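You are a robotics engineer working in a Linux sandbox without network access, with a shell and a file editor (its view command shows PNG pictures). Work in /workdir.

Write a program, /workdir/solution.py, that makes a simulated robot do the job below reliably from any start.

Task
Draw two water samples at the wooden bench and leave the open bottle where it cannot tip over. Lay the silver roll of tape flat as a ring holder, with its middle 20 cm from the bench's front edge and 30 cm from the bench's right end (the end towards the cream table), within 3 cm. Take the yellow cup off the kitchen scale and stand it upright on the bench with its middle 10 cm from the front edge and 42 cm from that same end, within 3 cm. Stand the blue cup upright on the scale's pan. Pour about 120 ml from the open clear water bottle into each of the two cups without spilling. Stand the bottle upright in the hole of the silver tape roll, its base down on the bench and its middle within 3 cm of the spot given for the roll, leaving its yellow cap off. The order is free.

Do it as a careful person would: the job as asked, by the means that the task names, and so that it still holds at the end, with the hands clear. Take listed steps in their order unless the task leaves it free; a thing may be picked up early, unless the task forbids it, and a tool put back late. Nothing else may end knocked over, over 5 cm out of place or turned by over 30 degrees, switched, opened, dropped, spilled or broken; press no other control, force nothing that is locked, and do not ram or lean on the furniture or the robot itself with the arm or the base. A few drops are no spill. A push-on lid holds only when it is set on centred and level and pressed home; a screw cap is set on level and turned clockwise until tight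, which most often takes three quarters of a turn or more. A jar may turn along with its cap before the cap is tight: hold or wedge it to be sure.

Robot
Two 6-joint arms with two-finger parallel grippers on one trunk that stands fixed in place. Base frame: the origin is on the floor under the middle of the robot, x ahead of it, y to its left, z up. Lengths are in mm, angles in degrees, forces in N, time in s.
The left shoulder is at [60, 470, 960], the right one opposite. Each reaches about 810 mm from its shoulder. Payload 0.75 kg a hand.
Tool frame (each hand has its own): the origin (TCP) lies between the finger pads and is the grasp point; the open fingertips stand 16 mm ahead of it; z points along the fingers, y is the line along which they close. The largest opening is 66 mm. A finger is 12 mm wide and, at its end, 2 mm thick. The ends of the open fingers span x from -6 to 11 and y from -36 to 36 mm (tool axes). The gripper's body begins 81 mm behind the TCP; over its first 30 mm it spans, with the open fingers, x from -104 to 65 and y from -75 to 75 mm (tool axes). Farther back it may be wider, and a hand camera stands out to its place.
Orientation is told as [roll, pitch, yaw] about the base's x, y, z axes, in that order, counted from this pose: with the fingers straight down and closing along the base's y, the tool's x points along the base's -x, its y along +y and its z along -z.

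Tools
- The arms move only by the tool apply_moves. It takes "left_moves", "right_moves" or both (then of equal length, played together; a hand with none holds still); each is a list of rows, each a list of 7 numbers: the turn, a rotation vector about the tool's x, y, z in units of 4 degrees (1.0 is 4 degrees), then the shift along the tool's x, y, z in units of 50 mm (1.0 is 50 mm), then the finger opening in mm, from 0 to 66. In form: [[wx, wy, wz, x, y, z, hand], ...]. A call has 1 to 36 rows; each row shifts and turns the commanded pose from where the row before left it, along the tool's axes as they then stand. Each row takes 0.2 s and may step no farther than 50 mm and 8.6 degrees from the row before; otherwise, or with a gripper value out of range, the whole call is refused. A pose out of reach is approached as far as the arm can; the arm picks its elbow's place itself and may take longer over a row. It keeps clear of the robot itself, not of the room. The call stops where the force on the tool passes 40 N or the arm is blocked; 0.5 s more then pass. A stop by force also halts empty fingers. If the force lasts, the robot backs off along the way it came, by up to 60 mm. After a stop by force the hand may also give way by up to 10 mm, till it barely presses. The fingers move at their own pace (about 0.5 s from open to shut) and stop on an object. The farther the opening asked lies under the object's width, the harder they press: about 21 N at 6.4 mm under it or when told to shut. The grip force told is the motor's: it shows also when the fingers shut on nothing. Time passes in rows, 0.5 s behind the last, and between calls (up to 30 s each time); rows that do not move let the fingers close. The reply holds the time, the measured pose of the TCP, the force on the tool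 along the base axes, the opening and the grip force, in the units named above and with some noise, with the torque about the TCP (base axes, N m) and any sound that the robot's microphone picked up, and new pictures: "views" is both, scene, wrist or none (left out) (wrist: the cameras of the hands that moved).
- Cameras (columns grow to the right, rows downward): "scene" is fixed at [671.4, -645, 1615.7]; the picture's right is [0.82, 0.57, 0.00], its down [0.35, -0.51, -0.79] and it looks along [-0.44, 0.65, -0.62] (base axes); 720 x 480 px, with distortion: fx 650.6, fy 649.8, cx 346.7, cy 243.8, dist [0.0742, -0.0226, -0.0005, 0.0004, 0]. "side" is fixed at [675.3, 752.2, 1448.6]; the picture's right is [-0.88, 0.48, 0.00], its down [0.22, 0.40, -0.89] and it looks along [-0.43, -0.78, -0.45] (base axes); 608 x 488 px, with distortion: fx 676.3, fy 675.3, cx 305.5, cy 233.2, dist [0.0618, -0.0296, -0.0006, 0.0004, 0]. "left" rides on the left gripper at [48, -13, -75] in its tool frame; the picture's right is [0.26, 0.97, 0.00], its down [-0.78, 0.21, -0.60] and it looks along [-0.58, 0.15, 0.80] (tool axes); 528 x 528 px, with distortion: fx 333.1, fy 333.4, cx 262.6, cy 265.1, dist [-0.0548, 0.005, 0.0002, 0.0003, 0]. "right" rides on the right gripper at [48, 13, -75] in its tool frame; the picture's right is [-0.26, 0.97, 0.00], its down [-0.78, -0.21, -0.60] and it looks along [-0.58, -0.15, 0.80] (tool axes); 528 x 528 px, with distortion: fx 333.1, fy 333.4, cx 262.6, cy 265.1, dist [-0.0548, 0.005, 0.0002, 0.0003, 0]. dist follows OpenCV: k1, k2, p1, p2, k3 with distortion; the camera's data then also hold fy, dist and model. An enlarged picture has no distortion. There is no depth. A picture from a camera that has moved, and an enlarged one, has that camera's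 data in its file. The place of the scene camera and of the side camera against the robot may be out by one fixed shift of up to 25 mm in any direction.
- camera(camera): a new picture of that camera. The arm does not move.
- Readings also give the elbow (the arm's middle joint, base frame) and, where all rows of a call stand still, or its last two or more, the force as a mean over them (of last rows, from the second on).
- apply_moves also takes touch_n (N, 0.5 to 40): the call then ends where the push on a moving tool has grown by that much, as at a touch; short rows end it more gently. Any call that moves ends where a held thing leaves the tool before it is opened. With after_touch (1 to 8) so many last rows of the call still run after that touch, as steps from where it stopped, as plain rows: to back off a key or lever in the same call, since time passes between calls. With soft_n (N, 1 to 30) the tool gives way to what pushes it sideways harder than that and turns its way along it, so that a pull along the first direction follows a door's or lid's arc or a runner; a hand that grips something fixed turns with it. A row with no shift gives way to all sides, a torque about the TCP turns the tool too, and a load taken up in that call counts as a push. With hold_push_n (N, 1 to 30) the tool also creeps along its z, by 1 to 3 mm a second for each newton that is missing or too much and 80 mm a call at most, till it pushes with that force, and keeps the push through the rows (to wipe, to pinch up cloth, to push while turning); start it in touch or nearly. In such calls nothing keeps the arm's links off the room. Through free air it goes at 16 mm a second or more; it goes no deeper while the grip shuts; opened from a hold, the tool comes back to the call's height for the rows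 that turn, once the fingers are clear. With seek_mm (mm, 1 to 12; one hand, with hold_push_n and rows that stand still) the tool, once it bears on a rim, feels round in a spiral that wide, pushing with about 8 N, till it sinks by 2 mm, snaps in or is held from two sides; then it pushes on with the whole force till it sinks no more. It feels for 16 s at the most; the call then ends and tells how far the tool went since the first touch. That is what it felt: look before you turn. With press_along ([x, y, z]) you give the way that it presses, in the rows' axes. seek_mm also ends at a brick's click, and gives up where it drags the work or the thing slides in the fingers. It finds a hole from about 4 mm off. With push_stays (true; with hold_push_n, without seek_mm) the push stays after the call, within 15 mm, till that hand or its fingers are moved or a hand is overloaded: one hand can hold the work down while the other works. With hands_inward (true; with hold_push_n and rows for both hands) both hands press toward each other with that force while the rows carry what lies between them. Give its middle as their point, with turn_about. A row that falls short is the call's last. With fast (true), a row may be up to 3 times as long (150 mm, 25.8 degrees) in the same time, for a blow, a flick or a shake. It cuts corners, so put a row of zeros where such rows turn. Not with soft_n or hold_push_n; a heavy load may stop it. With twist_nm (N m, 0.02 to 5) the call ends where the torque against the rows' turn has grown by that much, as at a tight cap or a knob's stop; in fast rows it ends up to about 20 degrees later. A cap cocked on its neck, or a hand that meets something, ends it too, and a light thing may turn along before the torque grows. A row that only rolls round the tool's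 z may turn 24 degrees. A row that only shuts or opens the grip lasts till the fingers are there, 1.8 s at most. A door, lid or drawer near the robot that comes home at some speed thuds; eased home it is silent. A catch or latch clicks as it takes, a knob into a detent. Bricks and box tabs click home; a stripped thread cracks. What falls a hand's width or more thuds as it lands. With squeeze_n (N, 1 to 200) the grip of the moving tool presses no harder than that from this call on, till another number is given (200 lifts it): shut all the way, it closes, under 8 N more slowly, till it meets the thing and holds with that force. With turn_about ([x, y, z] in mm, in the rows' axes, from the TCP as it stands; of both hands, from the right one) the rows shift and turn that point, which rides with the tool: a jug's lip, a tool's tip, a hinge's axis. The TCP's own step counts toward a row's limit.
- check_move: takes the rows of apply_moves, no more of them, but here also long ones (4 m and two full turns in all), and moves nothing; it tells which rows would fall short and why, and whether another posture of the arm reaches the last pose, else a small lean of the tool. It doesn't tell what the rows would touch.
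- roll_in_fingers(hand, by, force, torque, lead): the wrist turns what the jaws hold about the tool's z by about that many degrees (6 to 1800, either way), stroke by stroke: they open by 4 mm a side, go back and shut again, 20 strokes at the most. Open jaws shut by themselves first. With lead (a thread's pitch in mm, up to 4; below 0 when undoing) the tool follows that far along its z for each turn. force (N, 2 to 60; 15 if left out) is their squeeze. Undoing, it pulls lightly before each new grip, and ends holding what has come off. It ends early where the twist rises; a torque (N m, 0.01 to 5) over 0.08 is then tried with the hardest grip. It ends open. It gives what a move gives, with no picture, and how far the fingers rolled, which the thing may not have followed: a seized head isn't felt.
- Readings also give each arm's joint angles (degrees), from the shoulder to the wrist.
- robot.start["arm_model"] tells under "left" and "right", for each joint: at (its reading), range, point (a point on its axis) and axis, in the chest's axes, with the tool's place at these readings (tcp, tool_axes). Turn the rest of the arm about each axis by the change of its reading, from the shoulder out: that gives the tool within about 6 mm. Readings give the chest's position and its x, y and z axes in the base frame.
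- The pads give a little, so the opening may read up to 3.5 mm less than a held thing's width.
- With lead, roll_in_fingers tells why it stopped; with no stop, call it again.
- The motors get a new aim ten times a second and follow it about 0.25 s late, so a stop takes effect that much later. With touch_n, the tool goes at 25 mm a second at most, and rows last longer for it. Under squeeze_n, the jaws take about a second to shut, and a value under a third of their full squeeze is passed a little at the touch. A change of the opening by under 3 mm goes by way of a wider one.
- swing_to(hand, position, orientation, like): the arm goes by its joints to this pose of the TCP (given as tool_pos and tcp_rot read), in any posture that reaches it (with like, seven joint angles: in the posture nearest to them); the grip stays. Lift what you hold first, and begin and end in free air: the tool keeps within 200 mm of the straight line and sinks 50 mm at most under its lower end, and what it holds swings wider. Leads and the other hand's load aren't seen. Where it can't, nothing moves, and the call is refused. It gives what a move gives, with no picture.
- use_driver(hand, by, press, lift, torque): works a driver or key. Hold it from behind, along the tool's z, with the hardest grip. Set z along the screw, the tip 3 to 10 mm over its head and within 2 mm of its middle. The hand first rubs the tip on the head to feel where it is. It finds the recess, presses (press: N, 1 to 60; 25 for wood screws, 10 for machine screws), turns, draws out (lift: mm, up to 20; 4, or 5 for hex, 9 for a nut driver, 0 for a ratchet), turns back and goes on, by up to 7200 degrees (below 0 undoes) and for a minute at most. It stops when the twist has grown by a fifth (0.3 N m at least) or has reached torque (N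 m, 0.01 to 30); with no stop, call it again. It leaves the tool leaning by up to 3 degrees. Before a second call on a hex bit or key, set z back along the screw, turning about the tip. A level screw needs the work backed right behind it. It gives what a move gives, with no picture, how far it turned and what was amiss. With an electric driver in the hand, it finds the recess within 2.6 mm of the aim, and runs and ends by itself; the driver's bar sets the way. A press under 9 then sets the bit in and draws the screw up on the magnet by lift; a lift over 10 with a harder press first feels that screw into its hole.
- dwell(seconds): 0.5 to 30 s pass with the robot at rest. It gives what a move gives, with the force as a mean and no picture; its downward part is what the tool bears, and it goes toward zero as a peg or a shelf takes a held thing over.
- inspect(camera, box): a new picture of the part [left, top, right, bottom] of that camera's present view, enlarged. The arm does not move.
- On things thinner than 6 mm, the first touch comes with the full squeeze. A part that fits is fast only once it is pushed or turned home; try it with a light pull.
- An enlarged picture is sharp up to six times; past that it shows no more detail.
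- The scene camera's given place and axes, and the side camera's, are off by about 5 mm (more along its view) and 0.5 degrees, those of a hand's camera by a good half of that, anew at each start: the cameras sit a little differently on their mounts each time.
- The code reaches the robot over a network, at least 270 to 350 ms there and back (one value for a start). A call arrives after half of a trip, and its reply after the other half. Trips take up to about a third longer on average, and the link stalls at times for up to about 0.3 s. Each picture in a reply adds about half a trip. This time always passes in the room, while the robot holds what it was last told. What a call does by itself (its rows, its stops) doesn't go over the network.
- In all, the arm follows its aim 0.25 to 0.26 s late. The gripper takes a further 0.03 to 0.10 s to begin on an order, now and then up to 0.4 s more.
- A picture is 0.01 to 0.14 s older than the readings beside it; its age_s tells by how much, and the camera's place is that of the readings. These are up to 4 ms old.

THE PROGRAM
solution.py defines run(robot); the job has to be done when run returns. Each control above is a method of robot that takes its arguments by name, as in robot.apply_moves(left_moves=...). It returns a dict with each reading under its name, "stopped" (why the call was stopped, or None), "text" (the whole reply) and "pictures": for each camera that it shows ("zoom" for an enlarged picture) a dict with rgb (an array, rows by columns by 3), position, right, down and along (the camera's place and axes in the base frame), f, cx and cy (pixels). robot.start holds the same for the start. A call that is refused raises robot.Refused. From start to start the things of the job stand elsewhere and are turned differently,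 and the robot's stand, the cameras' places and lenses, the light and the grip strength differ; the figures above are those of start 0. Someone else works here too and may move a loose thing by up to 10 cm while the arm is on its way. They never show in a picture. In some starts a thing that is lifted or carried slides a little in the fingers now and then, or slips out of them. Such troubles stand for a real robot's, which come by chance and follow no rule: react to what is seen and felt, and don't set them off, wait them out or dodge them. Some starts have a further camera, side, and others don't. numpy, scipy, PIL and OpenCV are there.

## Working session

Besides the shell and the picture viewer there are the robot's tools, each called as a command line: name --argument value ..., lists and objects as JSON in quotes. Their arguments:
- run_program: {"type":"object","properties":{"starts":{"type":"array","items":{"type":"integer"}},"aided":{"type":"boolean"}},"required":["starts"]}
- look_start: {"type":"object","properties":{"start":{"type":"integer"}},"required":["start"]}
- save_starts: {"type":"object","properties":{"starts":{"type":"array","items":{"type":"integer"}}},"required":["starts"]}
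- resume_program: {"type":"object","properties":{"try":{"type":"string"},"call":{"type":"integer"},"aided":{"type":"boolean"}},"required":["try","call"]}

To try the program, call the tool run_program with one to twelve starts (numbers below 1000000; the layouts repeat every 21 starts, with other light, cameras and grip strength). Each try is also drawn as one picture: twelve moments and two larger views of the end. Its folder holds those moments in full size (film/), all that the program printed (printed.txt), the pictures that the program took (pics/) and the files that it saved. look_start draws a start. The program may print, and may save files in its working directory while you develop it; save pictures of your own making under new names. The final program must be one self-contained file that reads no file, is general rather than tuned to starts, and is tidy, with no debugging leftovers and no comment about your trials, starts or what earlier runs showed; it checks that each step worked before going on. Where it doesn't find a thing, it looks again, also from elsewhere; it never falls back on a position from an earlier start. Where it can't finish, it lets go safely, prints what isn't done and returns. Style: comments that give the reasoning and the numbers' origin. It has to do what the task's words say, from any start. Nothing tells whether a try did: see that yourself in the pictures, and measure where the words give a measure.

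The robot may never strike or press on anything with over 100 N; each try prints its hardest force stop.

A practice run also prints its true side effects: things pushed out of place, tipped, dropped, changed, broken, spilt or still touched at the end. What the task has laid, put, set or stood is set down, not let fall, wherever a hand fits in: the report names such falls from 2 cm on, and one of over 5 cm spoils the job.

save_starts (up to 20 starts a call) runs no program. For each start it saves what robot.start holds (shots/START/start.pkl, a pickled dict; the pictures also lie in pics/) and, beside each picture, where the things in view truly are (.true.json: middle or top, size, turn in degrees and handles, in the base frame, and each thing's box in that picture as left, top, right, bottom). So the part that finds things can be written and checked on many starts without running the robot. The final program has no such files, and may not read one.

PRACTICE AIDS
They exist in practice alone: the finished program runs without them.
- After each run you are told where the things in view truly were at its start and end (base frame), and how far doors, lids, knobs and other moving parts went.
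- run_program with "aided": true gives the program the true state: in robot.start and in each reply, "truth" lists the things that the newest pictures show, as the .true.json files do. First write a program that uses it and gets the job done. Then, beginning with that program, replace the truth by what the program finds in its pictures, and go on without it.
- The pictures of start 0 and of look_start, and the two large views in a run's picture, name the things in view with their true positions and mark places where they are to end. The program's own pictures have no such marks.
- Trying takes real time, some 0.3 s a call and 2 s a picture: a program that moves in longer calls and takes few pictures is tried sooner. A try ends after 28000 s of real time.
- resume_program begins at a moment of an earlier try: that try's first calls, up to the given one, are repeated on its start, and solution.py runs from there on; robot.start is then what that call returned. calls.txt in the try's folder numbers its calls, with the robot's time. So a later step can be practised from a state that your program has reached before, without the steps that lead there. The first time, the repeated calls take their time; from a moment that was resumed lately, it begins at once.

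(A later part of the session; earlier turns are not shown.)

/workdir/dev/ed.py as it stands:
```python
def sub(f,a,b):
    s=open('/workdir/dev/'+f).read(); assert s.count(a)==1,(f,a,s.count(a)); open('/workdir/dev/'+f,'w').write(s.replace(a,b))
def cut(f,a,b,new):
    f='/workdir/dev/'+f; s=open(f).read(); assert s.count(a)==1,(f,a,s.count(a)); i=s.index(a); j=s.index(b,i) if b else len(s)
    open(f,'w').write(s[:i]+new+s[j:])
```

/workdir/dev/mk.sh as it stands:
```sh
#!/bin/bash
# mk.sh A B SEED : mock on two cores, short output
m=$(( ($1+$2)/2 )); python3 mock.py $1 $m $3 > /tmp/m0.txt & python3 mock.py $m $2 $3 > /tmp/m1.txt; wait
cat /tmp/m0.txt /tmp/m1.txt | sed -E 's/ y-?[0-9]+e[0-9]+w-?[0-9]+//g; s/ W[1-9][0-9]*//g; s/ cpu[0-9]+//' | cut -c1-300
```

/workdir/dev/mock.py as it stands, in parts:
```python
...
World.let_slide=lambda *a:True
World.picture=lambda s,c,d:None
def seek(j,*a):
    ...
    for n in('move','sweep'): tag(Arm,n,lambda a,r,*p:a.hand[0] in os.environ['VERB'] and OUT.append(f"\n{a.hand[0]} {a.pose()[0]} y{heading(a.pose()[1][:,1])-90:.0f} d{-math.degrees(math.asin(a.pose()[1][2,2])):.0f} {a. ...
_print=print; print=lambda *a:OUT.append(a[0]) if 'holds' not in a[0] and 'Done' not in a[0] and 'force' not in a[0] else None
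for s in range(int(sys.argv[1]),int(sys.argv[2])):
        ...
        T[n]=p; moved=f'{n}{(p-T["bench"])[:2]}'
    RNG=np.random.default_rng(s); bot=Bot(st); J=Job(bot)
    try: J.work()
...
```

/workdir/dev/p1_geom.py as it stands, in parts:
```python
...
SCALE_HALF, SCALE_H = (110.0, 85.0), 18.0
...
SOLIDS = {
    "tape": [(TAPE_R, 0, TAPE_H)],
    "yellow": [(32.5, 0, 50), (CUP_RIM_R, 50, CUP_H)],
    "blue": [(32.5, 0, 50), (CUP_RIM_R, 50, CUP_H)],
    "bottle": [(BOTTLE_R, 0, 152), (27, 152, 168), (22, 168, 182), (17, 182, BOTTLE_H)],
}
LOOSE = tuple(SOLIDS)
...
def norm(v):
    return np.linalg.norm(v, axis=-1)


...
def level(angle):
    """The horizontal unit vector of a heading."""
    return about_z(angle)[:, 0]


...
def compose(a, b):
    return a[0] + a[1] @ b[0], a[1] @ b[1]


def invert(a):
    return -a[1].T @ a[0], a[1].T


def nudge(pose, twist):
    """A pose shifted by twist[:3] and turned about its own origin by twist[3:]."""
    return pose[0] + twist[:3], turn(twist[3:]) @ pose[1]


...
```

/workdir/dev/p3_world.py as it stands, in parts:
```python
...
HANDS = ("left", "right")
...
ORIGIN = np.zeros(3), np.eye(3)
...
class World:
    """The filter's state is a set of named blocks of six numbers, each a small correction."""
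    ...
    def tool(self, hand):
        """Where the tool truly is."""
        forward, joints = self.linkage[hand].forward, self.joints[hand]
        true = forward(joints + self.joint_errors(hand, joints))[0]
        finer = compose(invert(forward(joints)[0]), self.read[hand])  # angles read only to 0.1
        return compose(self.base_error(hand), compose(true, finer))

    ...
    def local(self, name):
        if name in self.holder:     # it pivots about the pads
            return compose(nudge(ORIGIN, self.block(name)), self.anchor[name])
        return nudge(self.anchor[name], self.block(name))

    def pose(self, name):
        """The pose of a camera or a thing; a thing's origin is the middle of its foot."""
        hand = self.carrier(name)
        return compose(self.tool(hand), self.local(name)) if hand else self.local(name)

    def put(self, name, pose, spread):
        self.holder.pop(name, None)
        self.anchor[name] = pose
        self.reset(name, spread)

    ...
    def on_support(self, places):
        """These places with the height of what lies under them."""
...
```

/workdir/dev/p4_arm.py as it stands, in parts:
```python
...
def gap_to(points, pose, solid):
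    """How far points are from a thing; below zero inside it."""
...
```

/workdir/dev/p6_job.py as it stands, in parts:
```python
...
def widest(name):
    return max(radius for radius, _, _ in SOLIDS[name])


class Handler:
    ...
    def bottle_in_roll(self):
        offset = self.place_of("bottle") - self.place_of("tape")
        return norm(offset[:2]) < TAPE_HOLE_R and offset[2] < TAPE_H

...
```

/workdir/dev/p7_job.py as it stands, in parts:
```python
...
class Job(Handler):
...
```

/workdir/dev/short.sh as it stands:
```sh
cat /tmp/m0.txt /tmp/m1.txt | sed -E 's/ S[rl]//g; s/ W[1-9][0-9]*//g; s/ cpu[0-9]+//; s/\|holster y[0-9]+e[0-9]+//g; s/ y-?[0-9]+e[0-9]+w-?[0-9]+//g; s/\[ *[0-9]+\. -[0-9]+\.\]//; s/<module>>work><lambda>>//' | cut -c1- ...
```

```bash
cd /workdir/dev; cat p3_world.py
```

```text
# ---------------------------------------------------------------------------------------------
# What is where: one Kalman filter over the arms' errors, the cameras' errors and the things
# ---------------------------------------------------------------------------------------------
HANDS = ("left", "right")
JOINT_PLAY = 0.15       # degrees that constant joint offsets leave unexplained
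STANDING = np.array([1, 1, 0, 0, 0, 0.0])   # a round thing on a level support has two freedoms
IN_FINGERS = np.array([3, 2, 3, 2, 2.5, 2])     # how a thing may shift as the fingers shut
SLIDING = np.array([2, 0.3, 2, 0.7, 2, 0.3])    # afterward it moves mostly in the pads' plane
ORIGIN = np.zeros(3), np.eye(3)
REACHES = (12, 8, 5, 3, 3)      # how many pixels off an outline is sought, round by round
FAR_REACHES = (30, 20) + REACHES
MATCHED = 3.0           # pixels by which an outline matched as a whole may still be off
SHARED = 0.35           # how much of a point's error all the points of its mark have in common
LIKELY = 0.2            # share of an outline that must match before a place is tried out

# Where to search, as (middle, half widths): what the arms reach at the bench's height, and
# where the bench's corner can lie if the job's spots and the scale are to be within that.
REACHED = (450, -50), (260, 400)
CORNER_AREA = (270, -500), 160


def camera_pose(data):
    u, _, v = np.linalg.svd(np.array([data["right"], data["down"], data["along"]], float).T)
    return np.array(data["position"], float), u @ v


def read_pose(reply, hand):
    axes = Rotation.from_euler("xyz", reply[hand + "_tcp_rot"], degrees=True).as_matrix()
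    return np.array(reply[hand + "_tool_pos"], float), axes @ FINGERS_DOWN


class World:
    """The filter's state is a set of named blocks of six numbers, each a small correction."""

    def __init__(self, start):
        self.state, self.cov, self.slot = np.zeros(0), np.zeros((0, 0)), {}
        self.linkage = {hand: Linkage(start, hand) for hand in HANDS}
        self.joints, self.read, self.opening = {}, {}, {}
        self.anchor = {}    # the pose that each block of a camera or a thing corrects
        self.holder = {}    # the hand that a thing is in; its anchor is then in that hand's axes
        self.load = {hand: 0.0 for hand in HANDS}
        self.balance = {}
        for camera, data in start["pictures"].items():
            if camera in HANDS:
                self.anchor[camera] = compose(invert(read_pose(start, camera)), camera_pose(data))
                self.reset(camera, [2.5] * 3 + [0.25] * 3)
                self.reset((camera, "offsets"), [1.5, 2, 2, 3, 2.5, 3])
                self.reset((camera, "play"), [JOINT_PLAY] * 6)
                self.reset((camera, "give"), [0, 0.3, 0.3, 0.7, 0.7, 0.7])  # degrees per N m
                self.reset((camera, "base"), [1.5] * 3 + [0.15] * 3)
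            else:
                self.anchor[camera] = camera_pose(data)
                self.reset(camera, [13] * 3 + [0.4] * 3)
        self.note(start)

    def reset(self, key, spread):
        """Start a block anew, at zero and with this uncertainty."""
        if key not in self.slot:
            self.slot[key] = np.arange(len(self.state), len(self.state) + 6)
            self.state, self.cov = np.pad(self.state, (0, 6)), np.pad(self.cov, (0, 6))
        self.state[self.slot[key]] = 0
        self.cov[self.slot[key]] = self.cov[:, self.slot[key]] = 0
        self.loosen(key, spread)

    def loosen(self, key, spread):
        self.cov[self.slot[key], self.slot[key]] += np.square(spread)

    def block(self, key):
        return self.state[self.slot[key]]

    def note(self, reply):
        """Take over a reply's readings. The joints' play is forgotten as the arm moves on."""
        for hand in HANDS:
            joints = np.array(reply[hand + "_joint angles"])[Linkage.JOINTS]
            kept = math.exp(-norm(joints - self.joints.get(hand, joints)) / 40)
            play = self.slot[hand, "play"]
            self.state[play] *= kept
            self.cov[play] *= kept
            self.cov[:, play] *= kept
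            self.loosen((hand, "play"), JOINT_PLAY * math.sqrt(1 - kept * kept))
            self.joints[hand], self.read[hand] = joints, read_pose(reply, hand)
            self.opening[hand] = reply[hand + "_opening"]

    # ----- poses -----------------------------------------------------------------------------

    def joint_errors(self, hand, joints):
        """True minus read angles: offsets, play, and the give under the held weight."""
        errors = self.block((hand, "offsets")) + self.block((hand, "play"))
        if self.load[hand]:
            torque = self.linkage[hand].torque(joints, self.load[hand], own_weight=False)
            errors += self.block((hand, "give")) * torque
        return errors

    def base_error(self, hand):
        shoulder = self.linkage[hand].shoulder, np.eye(3)
        return compose(nudge(shoulder, self.block((hand, "base"))), invert(shoulder))

    def tool(self, hand):
        """Where the tool truly is."""
        forward, joints = self.linkage[hand].forward, self.joints[hand]
        true = forward(joints + self.joint_errors(hand, joints))[0]
        finer = compose(invert(forward(joints)[0]), self.read[hand])  # angles read only to 0.1
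        return compose(self.base_error(hand), compose(true, finer))

    def joints_for(self, hand, pose, near):
        """The joint readings at which the tool truly has this pose; None if out of reach."""
        joints = self.linkage[hand].inverse(compose(invert(self.base_error(hand)), pose), near)
        return None if joints is None else joints - self.joint_errors(hand, joints)

    def balls(self, hand, pose=None, opening=None):
        """Middles and radii of balls that cover an arm, now or at another pose of its tool."""
        pose = pose or self.tool(hand)
        finger = FINGER_BALLS + [0, (self.opening[hand] if opening is None else opening) / 2, 0, 0]
        local = np.vstack([finger, finger * [1, -1, 1, 1], BODY_BALLS,
                           np.r_[self.anchor[hand][0] - 5 * UP, HAND_CAMERA_R]])
        linkage = self.linkage[hand]
        joints = linkage.inverse(pose, 0)
        shoulder, _, elbow, wrist = linkage.forward(
            self.joints[hand] if joints is None else joints)[1][:4]
        links = np.vstack([np.linspace(elbow, shoulder, 4, False), np.linspace(wrist, elbow, 6)])
        return (np.vstack([pose[0] + local[:, :3] @ pose[1].T, links]),
                np.r_[local[:, 3], np.full(len(links), LINK_R)])

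    def knows(self, name):
        return name in self.anchor

    def carrier(self, name):
        return name if name in HANDS else self.holder.get(name)

    def local(self, name):
        if name in self.holder:     # it pivots about the pads
            return compose(nudge(ORIGIN, self.block(name)), self.anchor[name])
        return nudge(self.anchor[name], self.block(name))

    def pose(self, name):
        """The pose of a camera or a thing; a thing's origin is the middle of its foot."""
        hand = self.carrier(name)
        return compose(self.tool(hand), self.local(name)) if hand else self.local(name)

    def put(self, name, pose, spread):
        self.holder.pop(name, None)
        self.anchor[name] = pose
        self.reset(name, spread)

    def stand(self, name, place, spread):
        """Note a round thing as standing upright at a place, on the bench or on the scale."""
        self.put(name, (self.on_support(place), np.eye(3)), STANDING * spread)

    def take(self, name, hand):
        self.put(name, compose(invert(self.tool(hand)), self.pose(name)), IN_FINGERS)
        self.holder[name] = hand

    def on_support(self, places):
        """These places with the height of what lies under them."""
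        places = np.array(places, float)
        height = np.full(places.shape[:-1], BENCH_Z)
        if self.knows("scale"):
            middle, axes = self.pose("scale")
            local = (places[..., :2] - middle[:2]) @ axes[:2, :2]
            height += SCALE_H * (abs(local) < SCALE_HALF).all(-1)
        return np.concatenate([places[..., :2], height[..., None]], -1)

    def spot(self, name, local):
        """A place given in the bench's or the scale's own axes."""
        return self.on_support(compose(self.pose(name), (np.r_[local, 0], np.eye(3)))[0])

    def sensitivity(self, pose_of, name):
        """How a pose shifts and turns with each number of the state (6 rows)."""
        hand = self.carrier(name)
        keys = [name] + [(hand, part) for part in ("offsets", "play", "give", "base") if hand]
        before, rows = pose_of(name), np.zeros((6, len(self.state)))
        for i in np.concatenate([self.slot[key] for key in keys]):
            if self.cov[i, i] > 0:
                self.state[i] += 0.01
                after = pose_of(name)
                self.state[i] -= 0.01
                skew = after[1] @ before[1].T
                spin = np.degrees([skew[2, 1], skew[0, 2], skew[1, 0]])
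                rows[:, i] = np.r_[after[0] - before[0], spin] / 0.01
        return rows

    # ----- pictures --------------------------------------------------------------------------

    def picture(self, camera, data):
        """A balanced picture; a camera's balance comes from its first good view of the wood."""
        if camera in HANDS:
            self.read[camera] = compose(camera_pose(data), invert(self.anchor[camera]))
        if camera not in self.balance:
            raw = Picture(camera, data, np.ones(3))
            x, y = np.meshgrid(np.arange(250, 800, 8), np.arange(-500, 500, 8))
            pixels = raw.project(self.pose(camera), np.stack([x, y, 0 * x + BENCH_Z], -1))
            rgb = raw.sample(pixels)[raw.contains(pixels)]
            rgb = rgb[(rgb[:, 0] > 80) & (abs(rgb[:, 0] / (rgb[:, 2] + 1) - 1.52) < 0.35)]
            if len(rgb) < 300:
                return raw
            self.balance[camera] = WOOD / np.median(rgb, 0)
        return Picture(camera, data, self.balance[camera])

    def outline(self, name, pose, camera):
        eye = self.pose(camera)[0]
        if name in LOOSE:
            return round_outline(name, pose, eye, self.holder.get(name) == camera)
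        return scale_outline(pose) if name == "scale" else bench_outline(pose, eye)

    def unhidden(self, name, eye, points, poses):
        """Which points of a thing have no other thing in front of them."""
        free = np.ones(points.shape[:-1], bool)
        for other, pose in poses.items():
            if other != name and other in SOLIDS:
                free &= ~behind(eye, points, pose, SOLIDS[other])
        return free

    def poses(self):
        return {name: self.pose(name) for name in LOOSE + ("scale", "bench") if self.knows(name)}

    def slopes(self, picture, name, points, normals, sensitivity):
        """How far points of a thing move along these normals: per mm, and with the state."""
        pose_of, name = (self.tool, picture.camera) if name == "fingers" else (self.pose, name)
        eye = self.pose(picture.camera)
        moved = picture.project(eye, points + 0.1 * np.eye(3)[:, None])
        pull = ((moved - picture.project(eye, points)) * normals).sum(-1).T / 0.1
        own, camera = (np.c_[pull, np.radians(np.cross(points - of(key)[0], pull))]
                       @ sensitivity(of, key)
                       for of, key in ((pose_of, name), (self.pose, picture.camera)))
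        return norm(pull), own - camera

    def match(self, picture, name, sensitivity):
        """Slide a thing's whole outline over a picture, if it may be too far off for tracing.

        Returns the shifts in pixels, how many points fit at each, and a shift's sensitivity.
        """
        eye, poses = self.pose(picture.camera), self.poses()
        middle = poses[name][0] + SOLIDS[name][-1][2] / 2 * poses[name][1][:, 2]
        if (middle - eye[0]) @ eye[1][:, 2] < 150:  # from close by, its shape changes as well
            return None
        rows = self.slopes(picture, name, np.array([middle] * 2), np.eye(2), sensitivity)[1]
        spans = np.minimum(3.5 * np.sqrt(np.diag(rows @ self.cov @ rows.T) + MATCHED ** 2), 100)
        if spans.max() < 1.5 * REACHES[0]:
            return None
        shifts = np.array(list(itertools.product(*(np.arange(-s, s, 3) for s in spans))))
        fitting = np.zeros(len(shifts))
        for mark in self.outline(name, poses[name], picture.camera):
            if mark.colour:
                pixels, normals = mark.seen_from(picture, eye)
                shown = mark.valid & self.unhidden(name, eye[0], mark.points, poses)
                fitting += picture.agreement(mark, pixels + shifts[:, None], normals, 4) @ shown
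        return shifts, fitting, rows

    def rough_in(self, pictures, names, sensitivity):
        """Bring outlines that are far off within reach of tracing.

        A single match may be false. So each takes the lead once and narrows the search for the
        others, and the lead with the most support wins.
        """
        matches = list(filter(None, (self.match(picture, name, sensitivity) for picture in pictures
                                     for name in names if name in LOOSE)))

        def led_by(first):
            support, step, cov = 0, np.zeros_like(self.state), self.cov
            for shifts, fitting, rows in matches[first:] + matches[:first]:
                weight = np.linalg.inv(rows @ cov @ rows.T + MATCHED ** 2 * np.eye(2))
                off = shifts - rows @ step
                score = fitting - (off @ weight * off).sum(1) / 2
                if score.max() > 8:     # fewer points fit by chance
                    gain = cov @ rows.T @ weight
                    step, cov = step + gain @ off[score.argmax()], cov - gain @ rows @ cov
                    support += score.max()
            return support, step

        if matches:
            self.state = self.state + best_of(map(led_by, range(len(matches))))[1]

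    def measure(self, picture, names, reach, sensitivity):
        """Trace the outlines in a picture: per name the offsets, their sensitivity and noise."""
        eye, poses = self.pose(picture.camera), self.poses()
        arms = [self.balls(hand) for hand in HANDS if hand != picture.camera]
        for name in names:
            if name == "fingers":
                if picture.camera not in HANDS or picture.camera in self.holder.values():
                    continue
                marks = finger_outline(self.tool(picture.camera), self.opening[picture.camera])
            else:
                marks = self.outline(name, poses[name], picture.camera)
            for mark in marks:
                pixels, normals = mark.seen_from(picture, eye)
                shown = picture.contains(pixels) & mark.valid
                if name != "fingers" and shown.any():
                    shown &= self.unhidden(name, eye[0], mark.points, poses)
                    for middles, radii in arms:
                        shown &= ~behind_balls(eye[0], mark.points, middles, radii)
                if not shown.any():
                    continue
                points, pixels, normals = mark.points[shown], pixels[shown], normals[shown]
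                # Near things are traced in steps of more than a pixel, to reach as far in mm.
                grain = np.clip(0.8 * picture.focal[0] / norm(points - eye[0]).mean(), 1, 5)
                offsets, found = picture.trace(mark, pixels, grain * normals, reach)
                covered = likeness("black", picture.sample((pixels - 2 * normals)[None]))[0] > 0.5
                pull, slope = self.slopes(picture, name, points, normals, sensitivity)
                # Neighbouring points err alike, so each counts for less than its own scatter.
                noise = 1.5 * np.hypot(0.4, mark.slack * pull) / grain
                # Blur and glare also widen or shift a mark as a whole.
                shared = SHARED * noise[:, None] * np.c_[np.ones(len(normals)), normals]
                yield (name, offsets[found], slope[found] / grain, noise[found], shared[found],
                       (found | ~covered).sum())

    def solve(self, pictures, names, reaches):
        """The best state for these pictures, its covariance, and per name (fitting, expected).

        The filter itself is left as it was.
        """
        prior = self.state.copy()
        cov, sensitivity = self.cov, functools.cache(self.sensitivity)
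        self.rough_in(pictures, names, sensitivity)
        tally = {name: np.zeros(2) for name in names}
        for reach in reaches:
            parts = [part for picture in pictures
                     for part in self.measure(picture, names, reach, sensitivity)]
            if not parts:
                break
            offsets, slope, noise = (np.concatenate([p[i] for p in parts]) for i in (1, 2, 3))
            wanted, left = offsets + slope @ (self.state - prior), offsets
            slope = np.c_[slope, block_diag(*(part[4] for part in parts))]
            before = block_diag(self.cov, np.eye(3 * len(parts)))
            for _ in range(3):      # reweighting: points far from the rest are other edges
                weight = 1 / (noise ** 2 * (1 + (left / np.maximum(noise, reach / 4)) ** 2))
                info = slope.T @ (slope * weight[:, None])
                cov = before @ np.linalg.inv(np.eye(len(before)) + info @ before)
                step = cov @ slope.T @ (weight * wanted)
                left = wanted - slope @ step
            self.state, cov = prior + step[:len(prior)], cov[:len(prior), :len(prior)]
            tally = {name: np.zeros(2) for name in names}
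            for name, offsets, _, noise, _, expected in parts:
                tally[name] += (abs(offsets) < 2 * noise).sum(), expected
        best, self.state = self.state, prior
        return best, (cov + cov.T) / 2, tally

    def fit(self, pictures, names=None, reaches=REACHES):
        """Update the filter from pictures. Returns the names seen and those missed in place."""
        names = list(names or self.poses())
        seen, missed = [], []
        while names:
            state, cov, tally = self.solve(pictures, names, reaches)
            share = {name: fitting / expected for name, (fitting, expected) in tally.items()
                     if expected >= 12}
            worst = min(share, key=share.get, default=None)
            if worst is None or share[worst] > 0.5:
                self.state, self.cov = state, cov
                seen = [name for name in share if tally[name][0] >= 16]
                break
            names.remove(worst)     # it is not where it was, and must not drag the rest along
            missed.append(worst)
        return seen, missed

    def realign(self, hand, pictures, names, witnesses):
        """Correct an arm's calibration that has settled on wrong edges; False if all fits badly.

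        The sign of it is that these things fit badly now, and that enough of them fit well once
        the arm is given room. A standing thing alone may just as well have been moved.
        """
        fitting, expected = sum(self.solve(pictures, names, REACHES)[2].values(), np.zeros(2))
        if expected < 25 or fitting > 0.65 * expected:
            return True
        before = self.cov.copy()
        self.loosen((hand, "offsets"), [1.5] * 6)
        for name in set(names) - set(self.holder):
            self.loosen(name, 4 * STANDING)
        state, cov, tally = self.solve(pictures, names, REACHES)
        good = [count for count, of in tally.values() if count >= max(16, 0.6 * of)]
        if len(good) >= witnesses and sum(good) > fitting + 0.2 * expected:
            self.state, self.cov = state, cov
            return True
        self.cov = before
        return fitting > 0.35 * expected

    def let_slide(self, name, picture):
        """Seek a held thing anew in its own hand's picture, which the arm's errors don't affect.

        It may have slid along its axis, deeper between the pads, or pivoted about them. The fit
        starts from each of these; the further one is from the old seat, the better it must fit.
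        The seat stays uncertain, for a fit to all cameras to follow. Returns whether it was found.
        """
        start, down = self.anchor[name], -self.local(name)[1][:, 2]
        moves = [np.r_[slide * down, 0, 0, 0] for slide in (0, -7, 7, 14, 21)]
        moves += [by * np.eye(6)[freedom] for freedom in (2, 4) for by in (-7, 7)]

        def seat(move):
            self.anchor[name] = compose(nudge(ORIGIN, move), start)
            state, _, tally = self.solve([picture], [name], (12, 6, 3, 3))
            rating = tally[name][0] - 2 * move.any() - norm(move) / 7
            return rating, self.anchor[name], state[self.slot[name]], tally[name]

        self.loosen(name, SLIDING)
        _, self.anchor[name], block, (fitting, expected) = best_of(map(seat, moves))
        found = fitting >= max(16, expected / 2)
        if found:
            self.state[self.slot[name]] = block
        return found

    def rate(self, name, pictures, places, axes, step):
        """For places a step apart, the share of a thing's outline that the pictures show."""
        poses, scores = self.poses(), []
        for picture in pictures:
            eye = self.pose(picture.camera)
            total, count = np.zeros(len(places)), 0
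            for mark in self.outline(name, (places, axes), picture.camera):
                if mark.colour:
                    distance = norm(mark.points - eye[0]).mean()
                    reach = np.clip(0.7 * step * picture.focal[0] / distance, 2.5, 12)
                    fit = picture.agreement(mark, *mark.seen_from(picture, eye), reach)
                    shown = mark.valid & self.unhidden(name, eye[0], mark.points, poses)
                    total, count = total + (fit * shown).sum(-1), count + mark.valid.sum(-1)
            scores.append(total / np.maximum(count, 30))    # a few points prove little
        return (np.max(scores, 0) + np.mean(scores, 0)) / 2

    def search(self, name, pictures, middle, span, step, yaws=(0,), height=None):
        """The rating and the pose of the best place within span of a middle."""
        def best_near(middle, span, step, yaw, count):
            x, y = (m + np.arange(-s, s + 0.1, step) for m, s in zip(middle, span * np.ones(2)))
            places = self.on_support(list(itertools.product(x, y)))
            if height is not None:
                places[:, 2] = height
            scores = self.rate(name, pictures, places, about_z(yaw), step)
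            for _ in range(count):
                best = scores.argmax()
                yield scores[best], places[best], yaw
                scores[norm(places - places[best]) < 3 * step] = -1

        # The grid is coarse enough to underrate the true place, so the best few are refined.
        peaks = [peak for yaw in yaws for peak in best_near(middle, span, step, yaw, 5)]
        peaks = sorted(peaks, key=lambda peak: -peak[0])[:5]
        score, place, yaw = best_of([next(best_near(place, step, step / 2, yaw, 1))
                                     for _, place, yaw in peaks])
        return score, (place, about_z(yaw))

    def find(self, name, pictures, span=None):
        """Seek a thing within span of its last place, or wherever the arms could work on it."""
        if name == "bench":
            score, pose = self.search(name, pictures, *CORNER_AREA, 8, range(-12, 13, 4))
            spread = [20, 20, 0, 0, 0, 3]
        elif name == "scale":       # the task says that the yellow cup starts on it
            middle = self.pose("scale" if span else "yellow")[0]
            score, pose = self.search(name, pictures, middle, span or 80, 6, range(-90, 91, 6),
                                      BENCH_Z)
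            spread = [20, 20, 0, 0, 0, 4]
        elif span:
            score, pose = self.search(name, pictures, self.pose(name)[0], span, 5)
            spread = STANDING * 10
        else:
            height = BENCH_Z + SCALE_H if name == "yellow" and not self.knows("scale") else None
            score, pose = self.search(name, pictures, *REACHED, 6, height=height)
            spread = STANDING * 40
        if score > LIKELY:
            self.put(name, pose, spread)
        return score > LIKELY

    def locate(self, name, pictures, span=None):
        """Find a thing and fit its outline; if either fails, all is left as it was."""
        before = copy.deepcopy((self.state, self.cov, self.slot, self.anchor, self.holder))
        if self.find(name, pictures, span) and name in self.fit(pictures, [name])[0]:
            return True
        self.state, self.cov, self.slot, self.anchor, self.holder = before
        return False
```

```bash
cd /workdir/runs; python3 - <<'E'
import re,glob,numpy as np
for f in sorted(glob.glob('0[123]*/log.txt')):
    if f<'016': continue
    last={}; out=[]
    for l in open(f):
        if ' grip ' in l: 
            h=l.split()[3]
            for n in (('tape','bottle') if h=='right' else ('yellow','blue')): last.pop(n,None)
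        for n,a,lean in re.findall(r'(\w+)@\[([^\]]+)\] foot\[[^\]]+\] lean([\d.]+)',l):
            a=np.array(a.split(),float)
            if n in last and np.linalg.norm(a-last[n])>8: out.append(f'{n[:3]}{(a-last[n]).round().astype(int).tolist()}l{float(lean):.0f}'.replace(' ',''))
            elif n not in last and float(lean)>5: out.append(f'{n[:3]}:first l{lean}')
            last[n]=a
        if 'slipped' in l: out.append('SLIP-'+l.split()[-3])
    if out: print(f[:-8].replace('start',''),*out)
E
```

```text
016_11 blu:first l5.1 bot[2,-4,-7]l2
016_13 tap[-1,-3,8]l1 SLIP-roll SLIP-cup
018_40 bot[-1,0,9]l1
018_42 blu[-9,-3,4]l8
018_45 bot[-3,-3,11]l2 bot[3,1,-8]l1 bot[-4,-1,13]l2
018_46 yel[1,0,13]l2
018_49 bot[10,0,4]l5
020_55 bot[2,8,8]l58 bot[5,4,-24]l6 bot[9,-9,-1]l9 bot[-5,12,3]l2 bot[-1,-6,6]l1 bot[-8,-4,1]l18 bot[17,-2,-11]l2
020_56 yel:first l5.2
020_57 tap:first l7.2 SLIP-roll
020_58 tap:first l6.2 tap[3,-6,10]l8 blu[-7,0,5]l6
020_59 tap:first l7.1
020_66 bot[-4,-7,10]l4 bot[20,12,-41]l18 bot[8,2,-13]l3
023_54 bot[3,1,-8]l1
023_55 bot[5,-2,-10]l1
023_66 bot[-6,0,7]l0 bot[6,-1,-10]l1
024_400 bot[1,-1,9]l4 bot[-1,1,-9]l1
024_402 bot[4,-2,-10]l1
024_403 tap[-2,0,18]l1 SLIP-roll bot[-2,2,10]l1 bot[4,2,-9]l1 bot[-4,-2,7]l1
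024_404 blu:first l5.5 bot[4,-3,-9]l1
024_405 bot[-10,0,-4]l1 bot[10,0,4]l1
024_406 bot[3,-3,-7]l1
024_408 yel:first l9.7
024_409 bot[5,1,-7]l0
025_412 tap[0,-2,22]l2 SLIP-roll yel[-12,-2,7]l8 blu:first l5.2 bot[7,-4,-9]l1
025_414 blu:first l5.5 bot[3,-3,-12]l2 bot[-3,3,10]l0
025_420 blu:first l5.6
025_423 bot[-6,0,6]l0 yel:first l6.8 bot[6,-1,-10]l1 bot[-6,1,6]l0 bot[10,0,3]l2
026_443 yel:first l6.4
026_444 bot[24,1,10]l0 SLIP-bottle bot[-6,1,9]l3 bot[2,0,-15]l4 SLIP-bottle
026_447 blu:first l6.5
028_451 blu:first l5.1 blu[-7,4,5]l6 bot[3,-4,-12]l1 bot[-3,4,11]l1
028_452 blu[-5,2,7]l5 bot[3,1,-8]l0
028_453 tap[19,-1,47]l1 SLIP-roll bot[6,-2,-9]l1 bot[-6,2,6]l0
028_454 yel:first l7.5 blu:first l5.7
028_455 SLIP-roll blu:first l5.9 bot[3,0,-9]l1
031_500 yel[-11,2,14]l9
031_506 bot[24,0,4]l0 SLIP-bottle
```

```bash
cd /workdir/dev
python3 - <<'E'
from ed import sub
sub('mock.py',"World.picture=lambda s,c,d:None","""CHAOS=float(os.environ.get('CHAOS',0))
def free_at(w,n,p,gap=8):
    sc=abs(p-T['scale'])[:2]; r=SOLIDS[n][0][0]
    return all(norm((p-w.pose(o)[0])[:2])>widest(n)+widest(o)+gap for o in LOOSE if o!=n) and p[0]>T['bench'][0]+r and ((sc>np.add(SCALE_HALF,r)).any() or (sc<np.subtract(SCALE_HALF,r)).all())
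def slide(w,n,picture):
    if RNG.random()<CHAOS*(.3 if n!='bottle' else .05):
        by=RNG.uniform(-12,4) if n!='bottle' else RNG.uniform(-4,4); down=-w.local(n)[1][:,2]
        w.anchor[n]=compose(nudge(ORIGIN,np.r_[RNG.uniform(0,7)*down,0,by,0]),w.anchor[n]); OUT.append(f'~{by:.0f}')
    elif RNG.random()<CHAOS*.06 and lean(w.pose(n)[1])<15:
        a=w.pose(n)[0]; p=w.on_support(a+RNG.random()*(LAST.get(n,a)-a))
        if free_at(w,n,p,0) or (n=='bottle' and norm((p-w.pose('tape')[0])[:2])<4):
            w.anchor[n]=compose(invert(w.tool(w.holder[n])),(p,np.eye(3))); OUT.append(f'v{(p-T["bench"])[:2]}')
    LAST[n]=w.pose(n)[0]
    return True
LAST={}
World.let_slide=slide
_sight=Job.sight
def sight(j,arm,name):
    w=j.world
    if RNG.random()<CHAOS*.12:
        n=name if RNG.random()<.6 else RNG.choice(LOOSE)
        if n not in j.engaged.values() and not (n in('tape','bottle') and j.bottle_in_roll()):
            for _ in range(40):
                a=w.pose(n)[0]; p=w.on_support(a+RNG.uniform(30,100)*level(RNG.uniform(0,360)))
                if p[2]==a[2] and free_at(w,n,p) and all((gap_to(m,(p,np.eye(3)),SOLIDS[n])-r).min()>8 for m,r in map(w.balls,HANDS)):
                    w.put(n,(p,np.eye(3)),np.zeros(6)); OUT.append(f'>{n}{(p-T["bench"])[:2]}'); break
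    return _sight(j,arm,name)
Job.sight=sight
World.picture=lambda s,c,d:None""")
sub('mock.py',"RNG=np.random.default_rng(s);","RNG=np.random.default_rng(s); LAST.clear();")
sub('mock.py',"and 'force' not in a[0]","and 'force' not in a[0] and 'slipped' not in a[0] and 'where it was' not in a[0]")
E
grep -n "^SOLIDS" -A8 p*.py | head -20
export OMP_NUM_THREADS=1 OPENBLAS_NUM_THREADS=1; time CHAOS=1 ./mk.sh 0 84 > /dev/null; sh short.sh 700 | grep -E "TROUBLE|Error|\{'| wr[0-9] " | sed -E 's/\{.left.: array.*\)\}//' | cut -c1-420
```

```text
p1_geom.py:46:SOLIDS = {
p1_geom.py-47-    "tape": [(TAPE_R, 0, TAPE_H)],
p1_geom.py-48-    "yellow": [(32.5, 0, 50), (CUP_RIM_R, 50, CUP_H)],
p1_geom.py-49-    "blue": [(32.5, 0, 50), (CUP_RIM_R, 50, CUP_H)],
p1_geom.py-50-    "bottle": [(BOTTLE_R, 0, 152), (27, 152, 168), (22, 168, 182), (17, 182, BOTTLE_H)],
p1_geom.py-51-}
p1_geom.py-52-LOOSE = tuple(SOLIDS)
p1_geom.py-53-
p1_geom.py-54-# Balls (x, y, z, radius in the tool's axes) that cover the gripper as described and as seen in
1   |tape (14) r-1,88,44 ~-8 TROUBLE the right arm can't reach where it has to go bring>put>release>move {} wr68 49s 19c
5   |tape (14) r-1,88,43 >tape[169. 227.] |tape (14) r-1,88,31 ~-1 |pour B-16,102,24 >blue[ 46. 597.] w-31 |yellow (14) l1,66,-39 >yellow[268. 541.] |yellow (14) l1,58,-7 |blue (15) l1,66,-49 >blue[ 41. 525.] |blue (15) l1,66,-55 >blue[ 50. 565.] |blue (15) l1,66,-51 >blue[ 35. 511.] |blue (15) l1,66,-56 v[ 35. 511.] >blue[ 36. 584.] |blue (15) l1,66,-51 ~-11 TROUBLE the left arm can't reach where it has to go bring>
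9   |tape (15) r-1,88,44 >tape[123. 302.] |tape (15) r-1,88,41 ~1 |pour B-16,102,21 |holster v[270. 363.] |yellow (15) l1,58,-46 |blue (15) l1,66,-62 ~-9 |pour B-0,122,10 w-29 |withdraw {'pour:blue': 5} wr20 248s 107c
13   |tape (15) r-1,88,46 |pour B-8,102,15 w-34 |yellow (15) l1,58,-46 ~-6 ~-3 TROUBLE the left arm can't reach where it has to go bring>put>release>move {} wr23 137s 58c
19   |tape (15) r-1,88,48 |pour B-16,102,24 v[244. 441.] |pour >blue[ 37. 469.] B-8,102,19 ~4 ~-3 w-32 |yellow (15) l1,66,-42 ~-10 |blue (15) l1,75,-63 ~-11 TROUBLE there is no free way for what the hand holds bring>put>carry>route {'pour:yellow': -2} wr29 171s 80c
31   |tape (14) r-1,88,45 ~-7 TROUBLE the right arm can't reach where it has to go bring>put>release>move {} wr70 48s 18c
35   |tape (15) r-1,88,42 ~-12 ~-1 |pour B0,102,25 w-34 |yellow (15) l1,58,-46 ~-8 TROUBLE the left arm can't reach where it has to go bring>put>release>move {'put:tape': 3} wr24 140s 58c
36   |tape (14) r-1,88,44 ~-9 TROUBLE the right arm can't reach where it has to go bring>put>release>move {} wr73 48s 18c
37   |tape (14) r-1,88,48 ~-7 TROUBLE the right arm can't reach where it has to go bring>put>release>move {} wr69 49s 18c
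38   |tape (15) r-1,88,39 ~1 |pour >bottle[258. 412.] |pour B-16,102,20 >yellow[209. 612.] >bottle[271. 382.] |pour >bottle[310. 422.] |pour >bottle[400. 432.] |pour B-0,102,12 |holster ~-2 |yellow (15) l-1,50,-39 ~-4 |blue (15) l1,58,-58 >blue[ 49. 580.] |blue (15) l1,58,-54 >blue[ 50. 546.] |blue (15) l1,58,-56 ~-11 TROUBLE the left arm can't reach where it has to go bring>put>release>move {} wr9 194s 92c
43   |tape (14) r-1,88,44 ~-7 >tape[183. 351.] |tape (13) r1,88,101 >tape[129. 350.] |tape (14) r-1,88,30 >tape[ 99. 333.] |tape (14) r-1,88,46 ~-12 TROUBLE the right arm can't reach where it has to go bring>put>release>move {'put:tape': 1} wr68 74s 32c
50   |tape (15) r-1,88,53 ~-2 |pour B-16,102,18 |holster ~-2 |yellow (15) l1,66,-42 ~-9 |blue (15) l1,75,-58 >blue[ 52. 591.] |blue (15) l1,75,-54 ~-10 TROUBLE the left arm can't reach where it has to go bring>put>release>move {'put:blue': -2} wr26 164s 75c
51   |tape (15) r-1,88,44 |pour B-16,102,21 >yellow[279. 570.] |pour |yellow (15) l1,58,-41 >yellow[268. 599.] |pour |yellow (14) l1,66,-24 |pour B-16,102,21 ~1 w-33 |yellow (15) l1,58,-44 ~-10 TROUBLE the left arm can't reach where it has to go bring>put>release>move {} wr20 174s 81c
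52   |tape (14) r-1,88,45 ~-4 ~-4 TROUBLE the right arm can't reach where it has to go bring>put>release>move {} wr70 48s 19c
55   |tape (15) r-1,88,46 >tape[ 64. 336.] |tape (15) r-1,88,50 ~-12 |pour B-8,102,15 w-34 |yellow (15) l1,58,-46 ~-1 |blue (15) l1,66,-63 ~-9 |pour >blue[261. 582.] |blue (14) l1,66,-26 v[255. 577.] |blue (14) l1,66,-27 |pour B0,122,20 w-29 |withdraw {'put:tape': 5} wr22 287s 133c
59   |tape (15) r-1,88,39 >blue[ 59. 466.] ~2 ~-11 |pour >bottle[244. 442.] |pour B0,102,18 ~-1 w-29 v[200. 300.] |blue (-1000) (-1000) (14) r-1,66,86 ~-5 |yellow (15) l1,50,-42 ~-2 ~2 >yellow[140. 422.] |yellow (14) l1,50,-40 ~-2 |blue (-1000) (-1000) (-1000) (-1000) TROUBLE there is no room to move the blue cup bring>put>grasp>straddle>choose_pinch {'put:tape': 2} wr28 198s 95c
68   |tape (14) r-1,88,43 ~-5 |pour B-16,102,24 w-31 |yellow (14) l1,66,-39 ~-3 |blue (15) l1,66,-54 ~-12 ~-5 TROUBLE the left arm can't reach where it has to go bring>put>carry>settle>move {} wr30 152s 67c
69   |tape (15) r-1,88,38 >blue[ 75. 444.] |pour B-0,122,18 w-28 |blue (-1000) (-1000) (14) r-1,88,23 v[ 66. 356.] |blue (-1000) (-1000) (14) r-1,88,32 |yellow (15) l1,50,-42 ~-4 |blue (-1000) (-1000) (-1000) (-1000) TROUBLE there is no room to move the blue cup bring>put>grasp>straddle>choose_pinch {} wr26 193s 89c
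71   |tape (15) r-1,88,53 ~-3 ~-7 |pour B-16,102,18 v[260. 431.] |pour >bottle[233. 415.] |pour B-16,102,20 >yellow[170. 582.] |pour |yellow (15) l1,75,-43 >bottle[268. 428.] v[170. 582.] |pour |yellow (15) l1,75,-43 ~-7 |pour B-16,102,18 w-33 |yellow (15) l1,66,-41 ~4 |blue (15) l1,75,-58 ~-8 |pour w-33 |withdraw {'pour:yellow': -6} wr21 301s 145c
73   |tape (14) r-1,88,45 >tape[ 69. 228.] |tape (14) r-1,88,39 ~-11 ~-6 TROUBLE the right arm can't reach where it has to go bring>put>carry>settle>move {'put:tape': 3} wr66 46s 16c
74   |tape (15) r-1,88,39 ~-10 ~-8 TROUBLE the right arm can't reach where it has to go bring>put>release>move {} wr70 47s 18c
75   |tape (15) r-1,88,43 |pour B-16,102,21 >yellow[142. 584.] |pour |yellow (15) l1,75,-46 ~-11 TROUBLE the left arm can't reach where it has to go pour>bring>put>release>move {} wr37 95s 45c
78   |tape (14) r-1,88,44 ~3 |pour B-8,102,22 w-31 |yellow (14) l1,66,-39 v[200. 570.] |yellow (14) l1,66,-39 >yellow[132. 525.] |yellow (14) l1,66,-47 ~-4 ~-9 TROUBLE the left arm can't reach where it has to go bring>put>carry>settle>move {} wr19 145s 65c
79   |tape (14) r-1,88,48 >blue[ 57. 545.] |pour B-0,102,14 w-31 |yellow (14) l1,66,-39 >yellow[153. 622.] |yellow (14) l1,66,-37 ~-11 TROUBLE the left arm can't reach where it has to go bring>put>release>move {} wr19 143s 60c
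82   |tape (15) r-1,88,48 |pour >bottle[271. 391.] |pour B-32,102,14 w-33 |yellow (15) l1,66,-42 |blue (15) l1,75,-59 ~-11 TROUBLE the left arm can't reach where it has to go bring>put>release>move {} wr22 162s 72c
real	1m26.776s
user	2m43.876s
sys	0m0.176s
```

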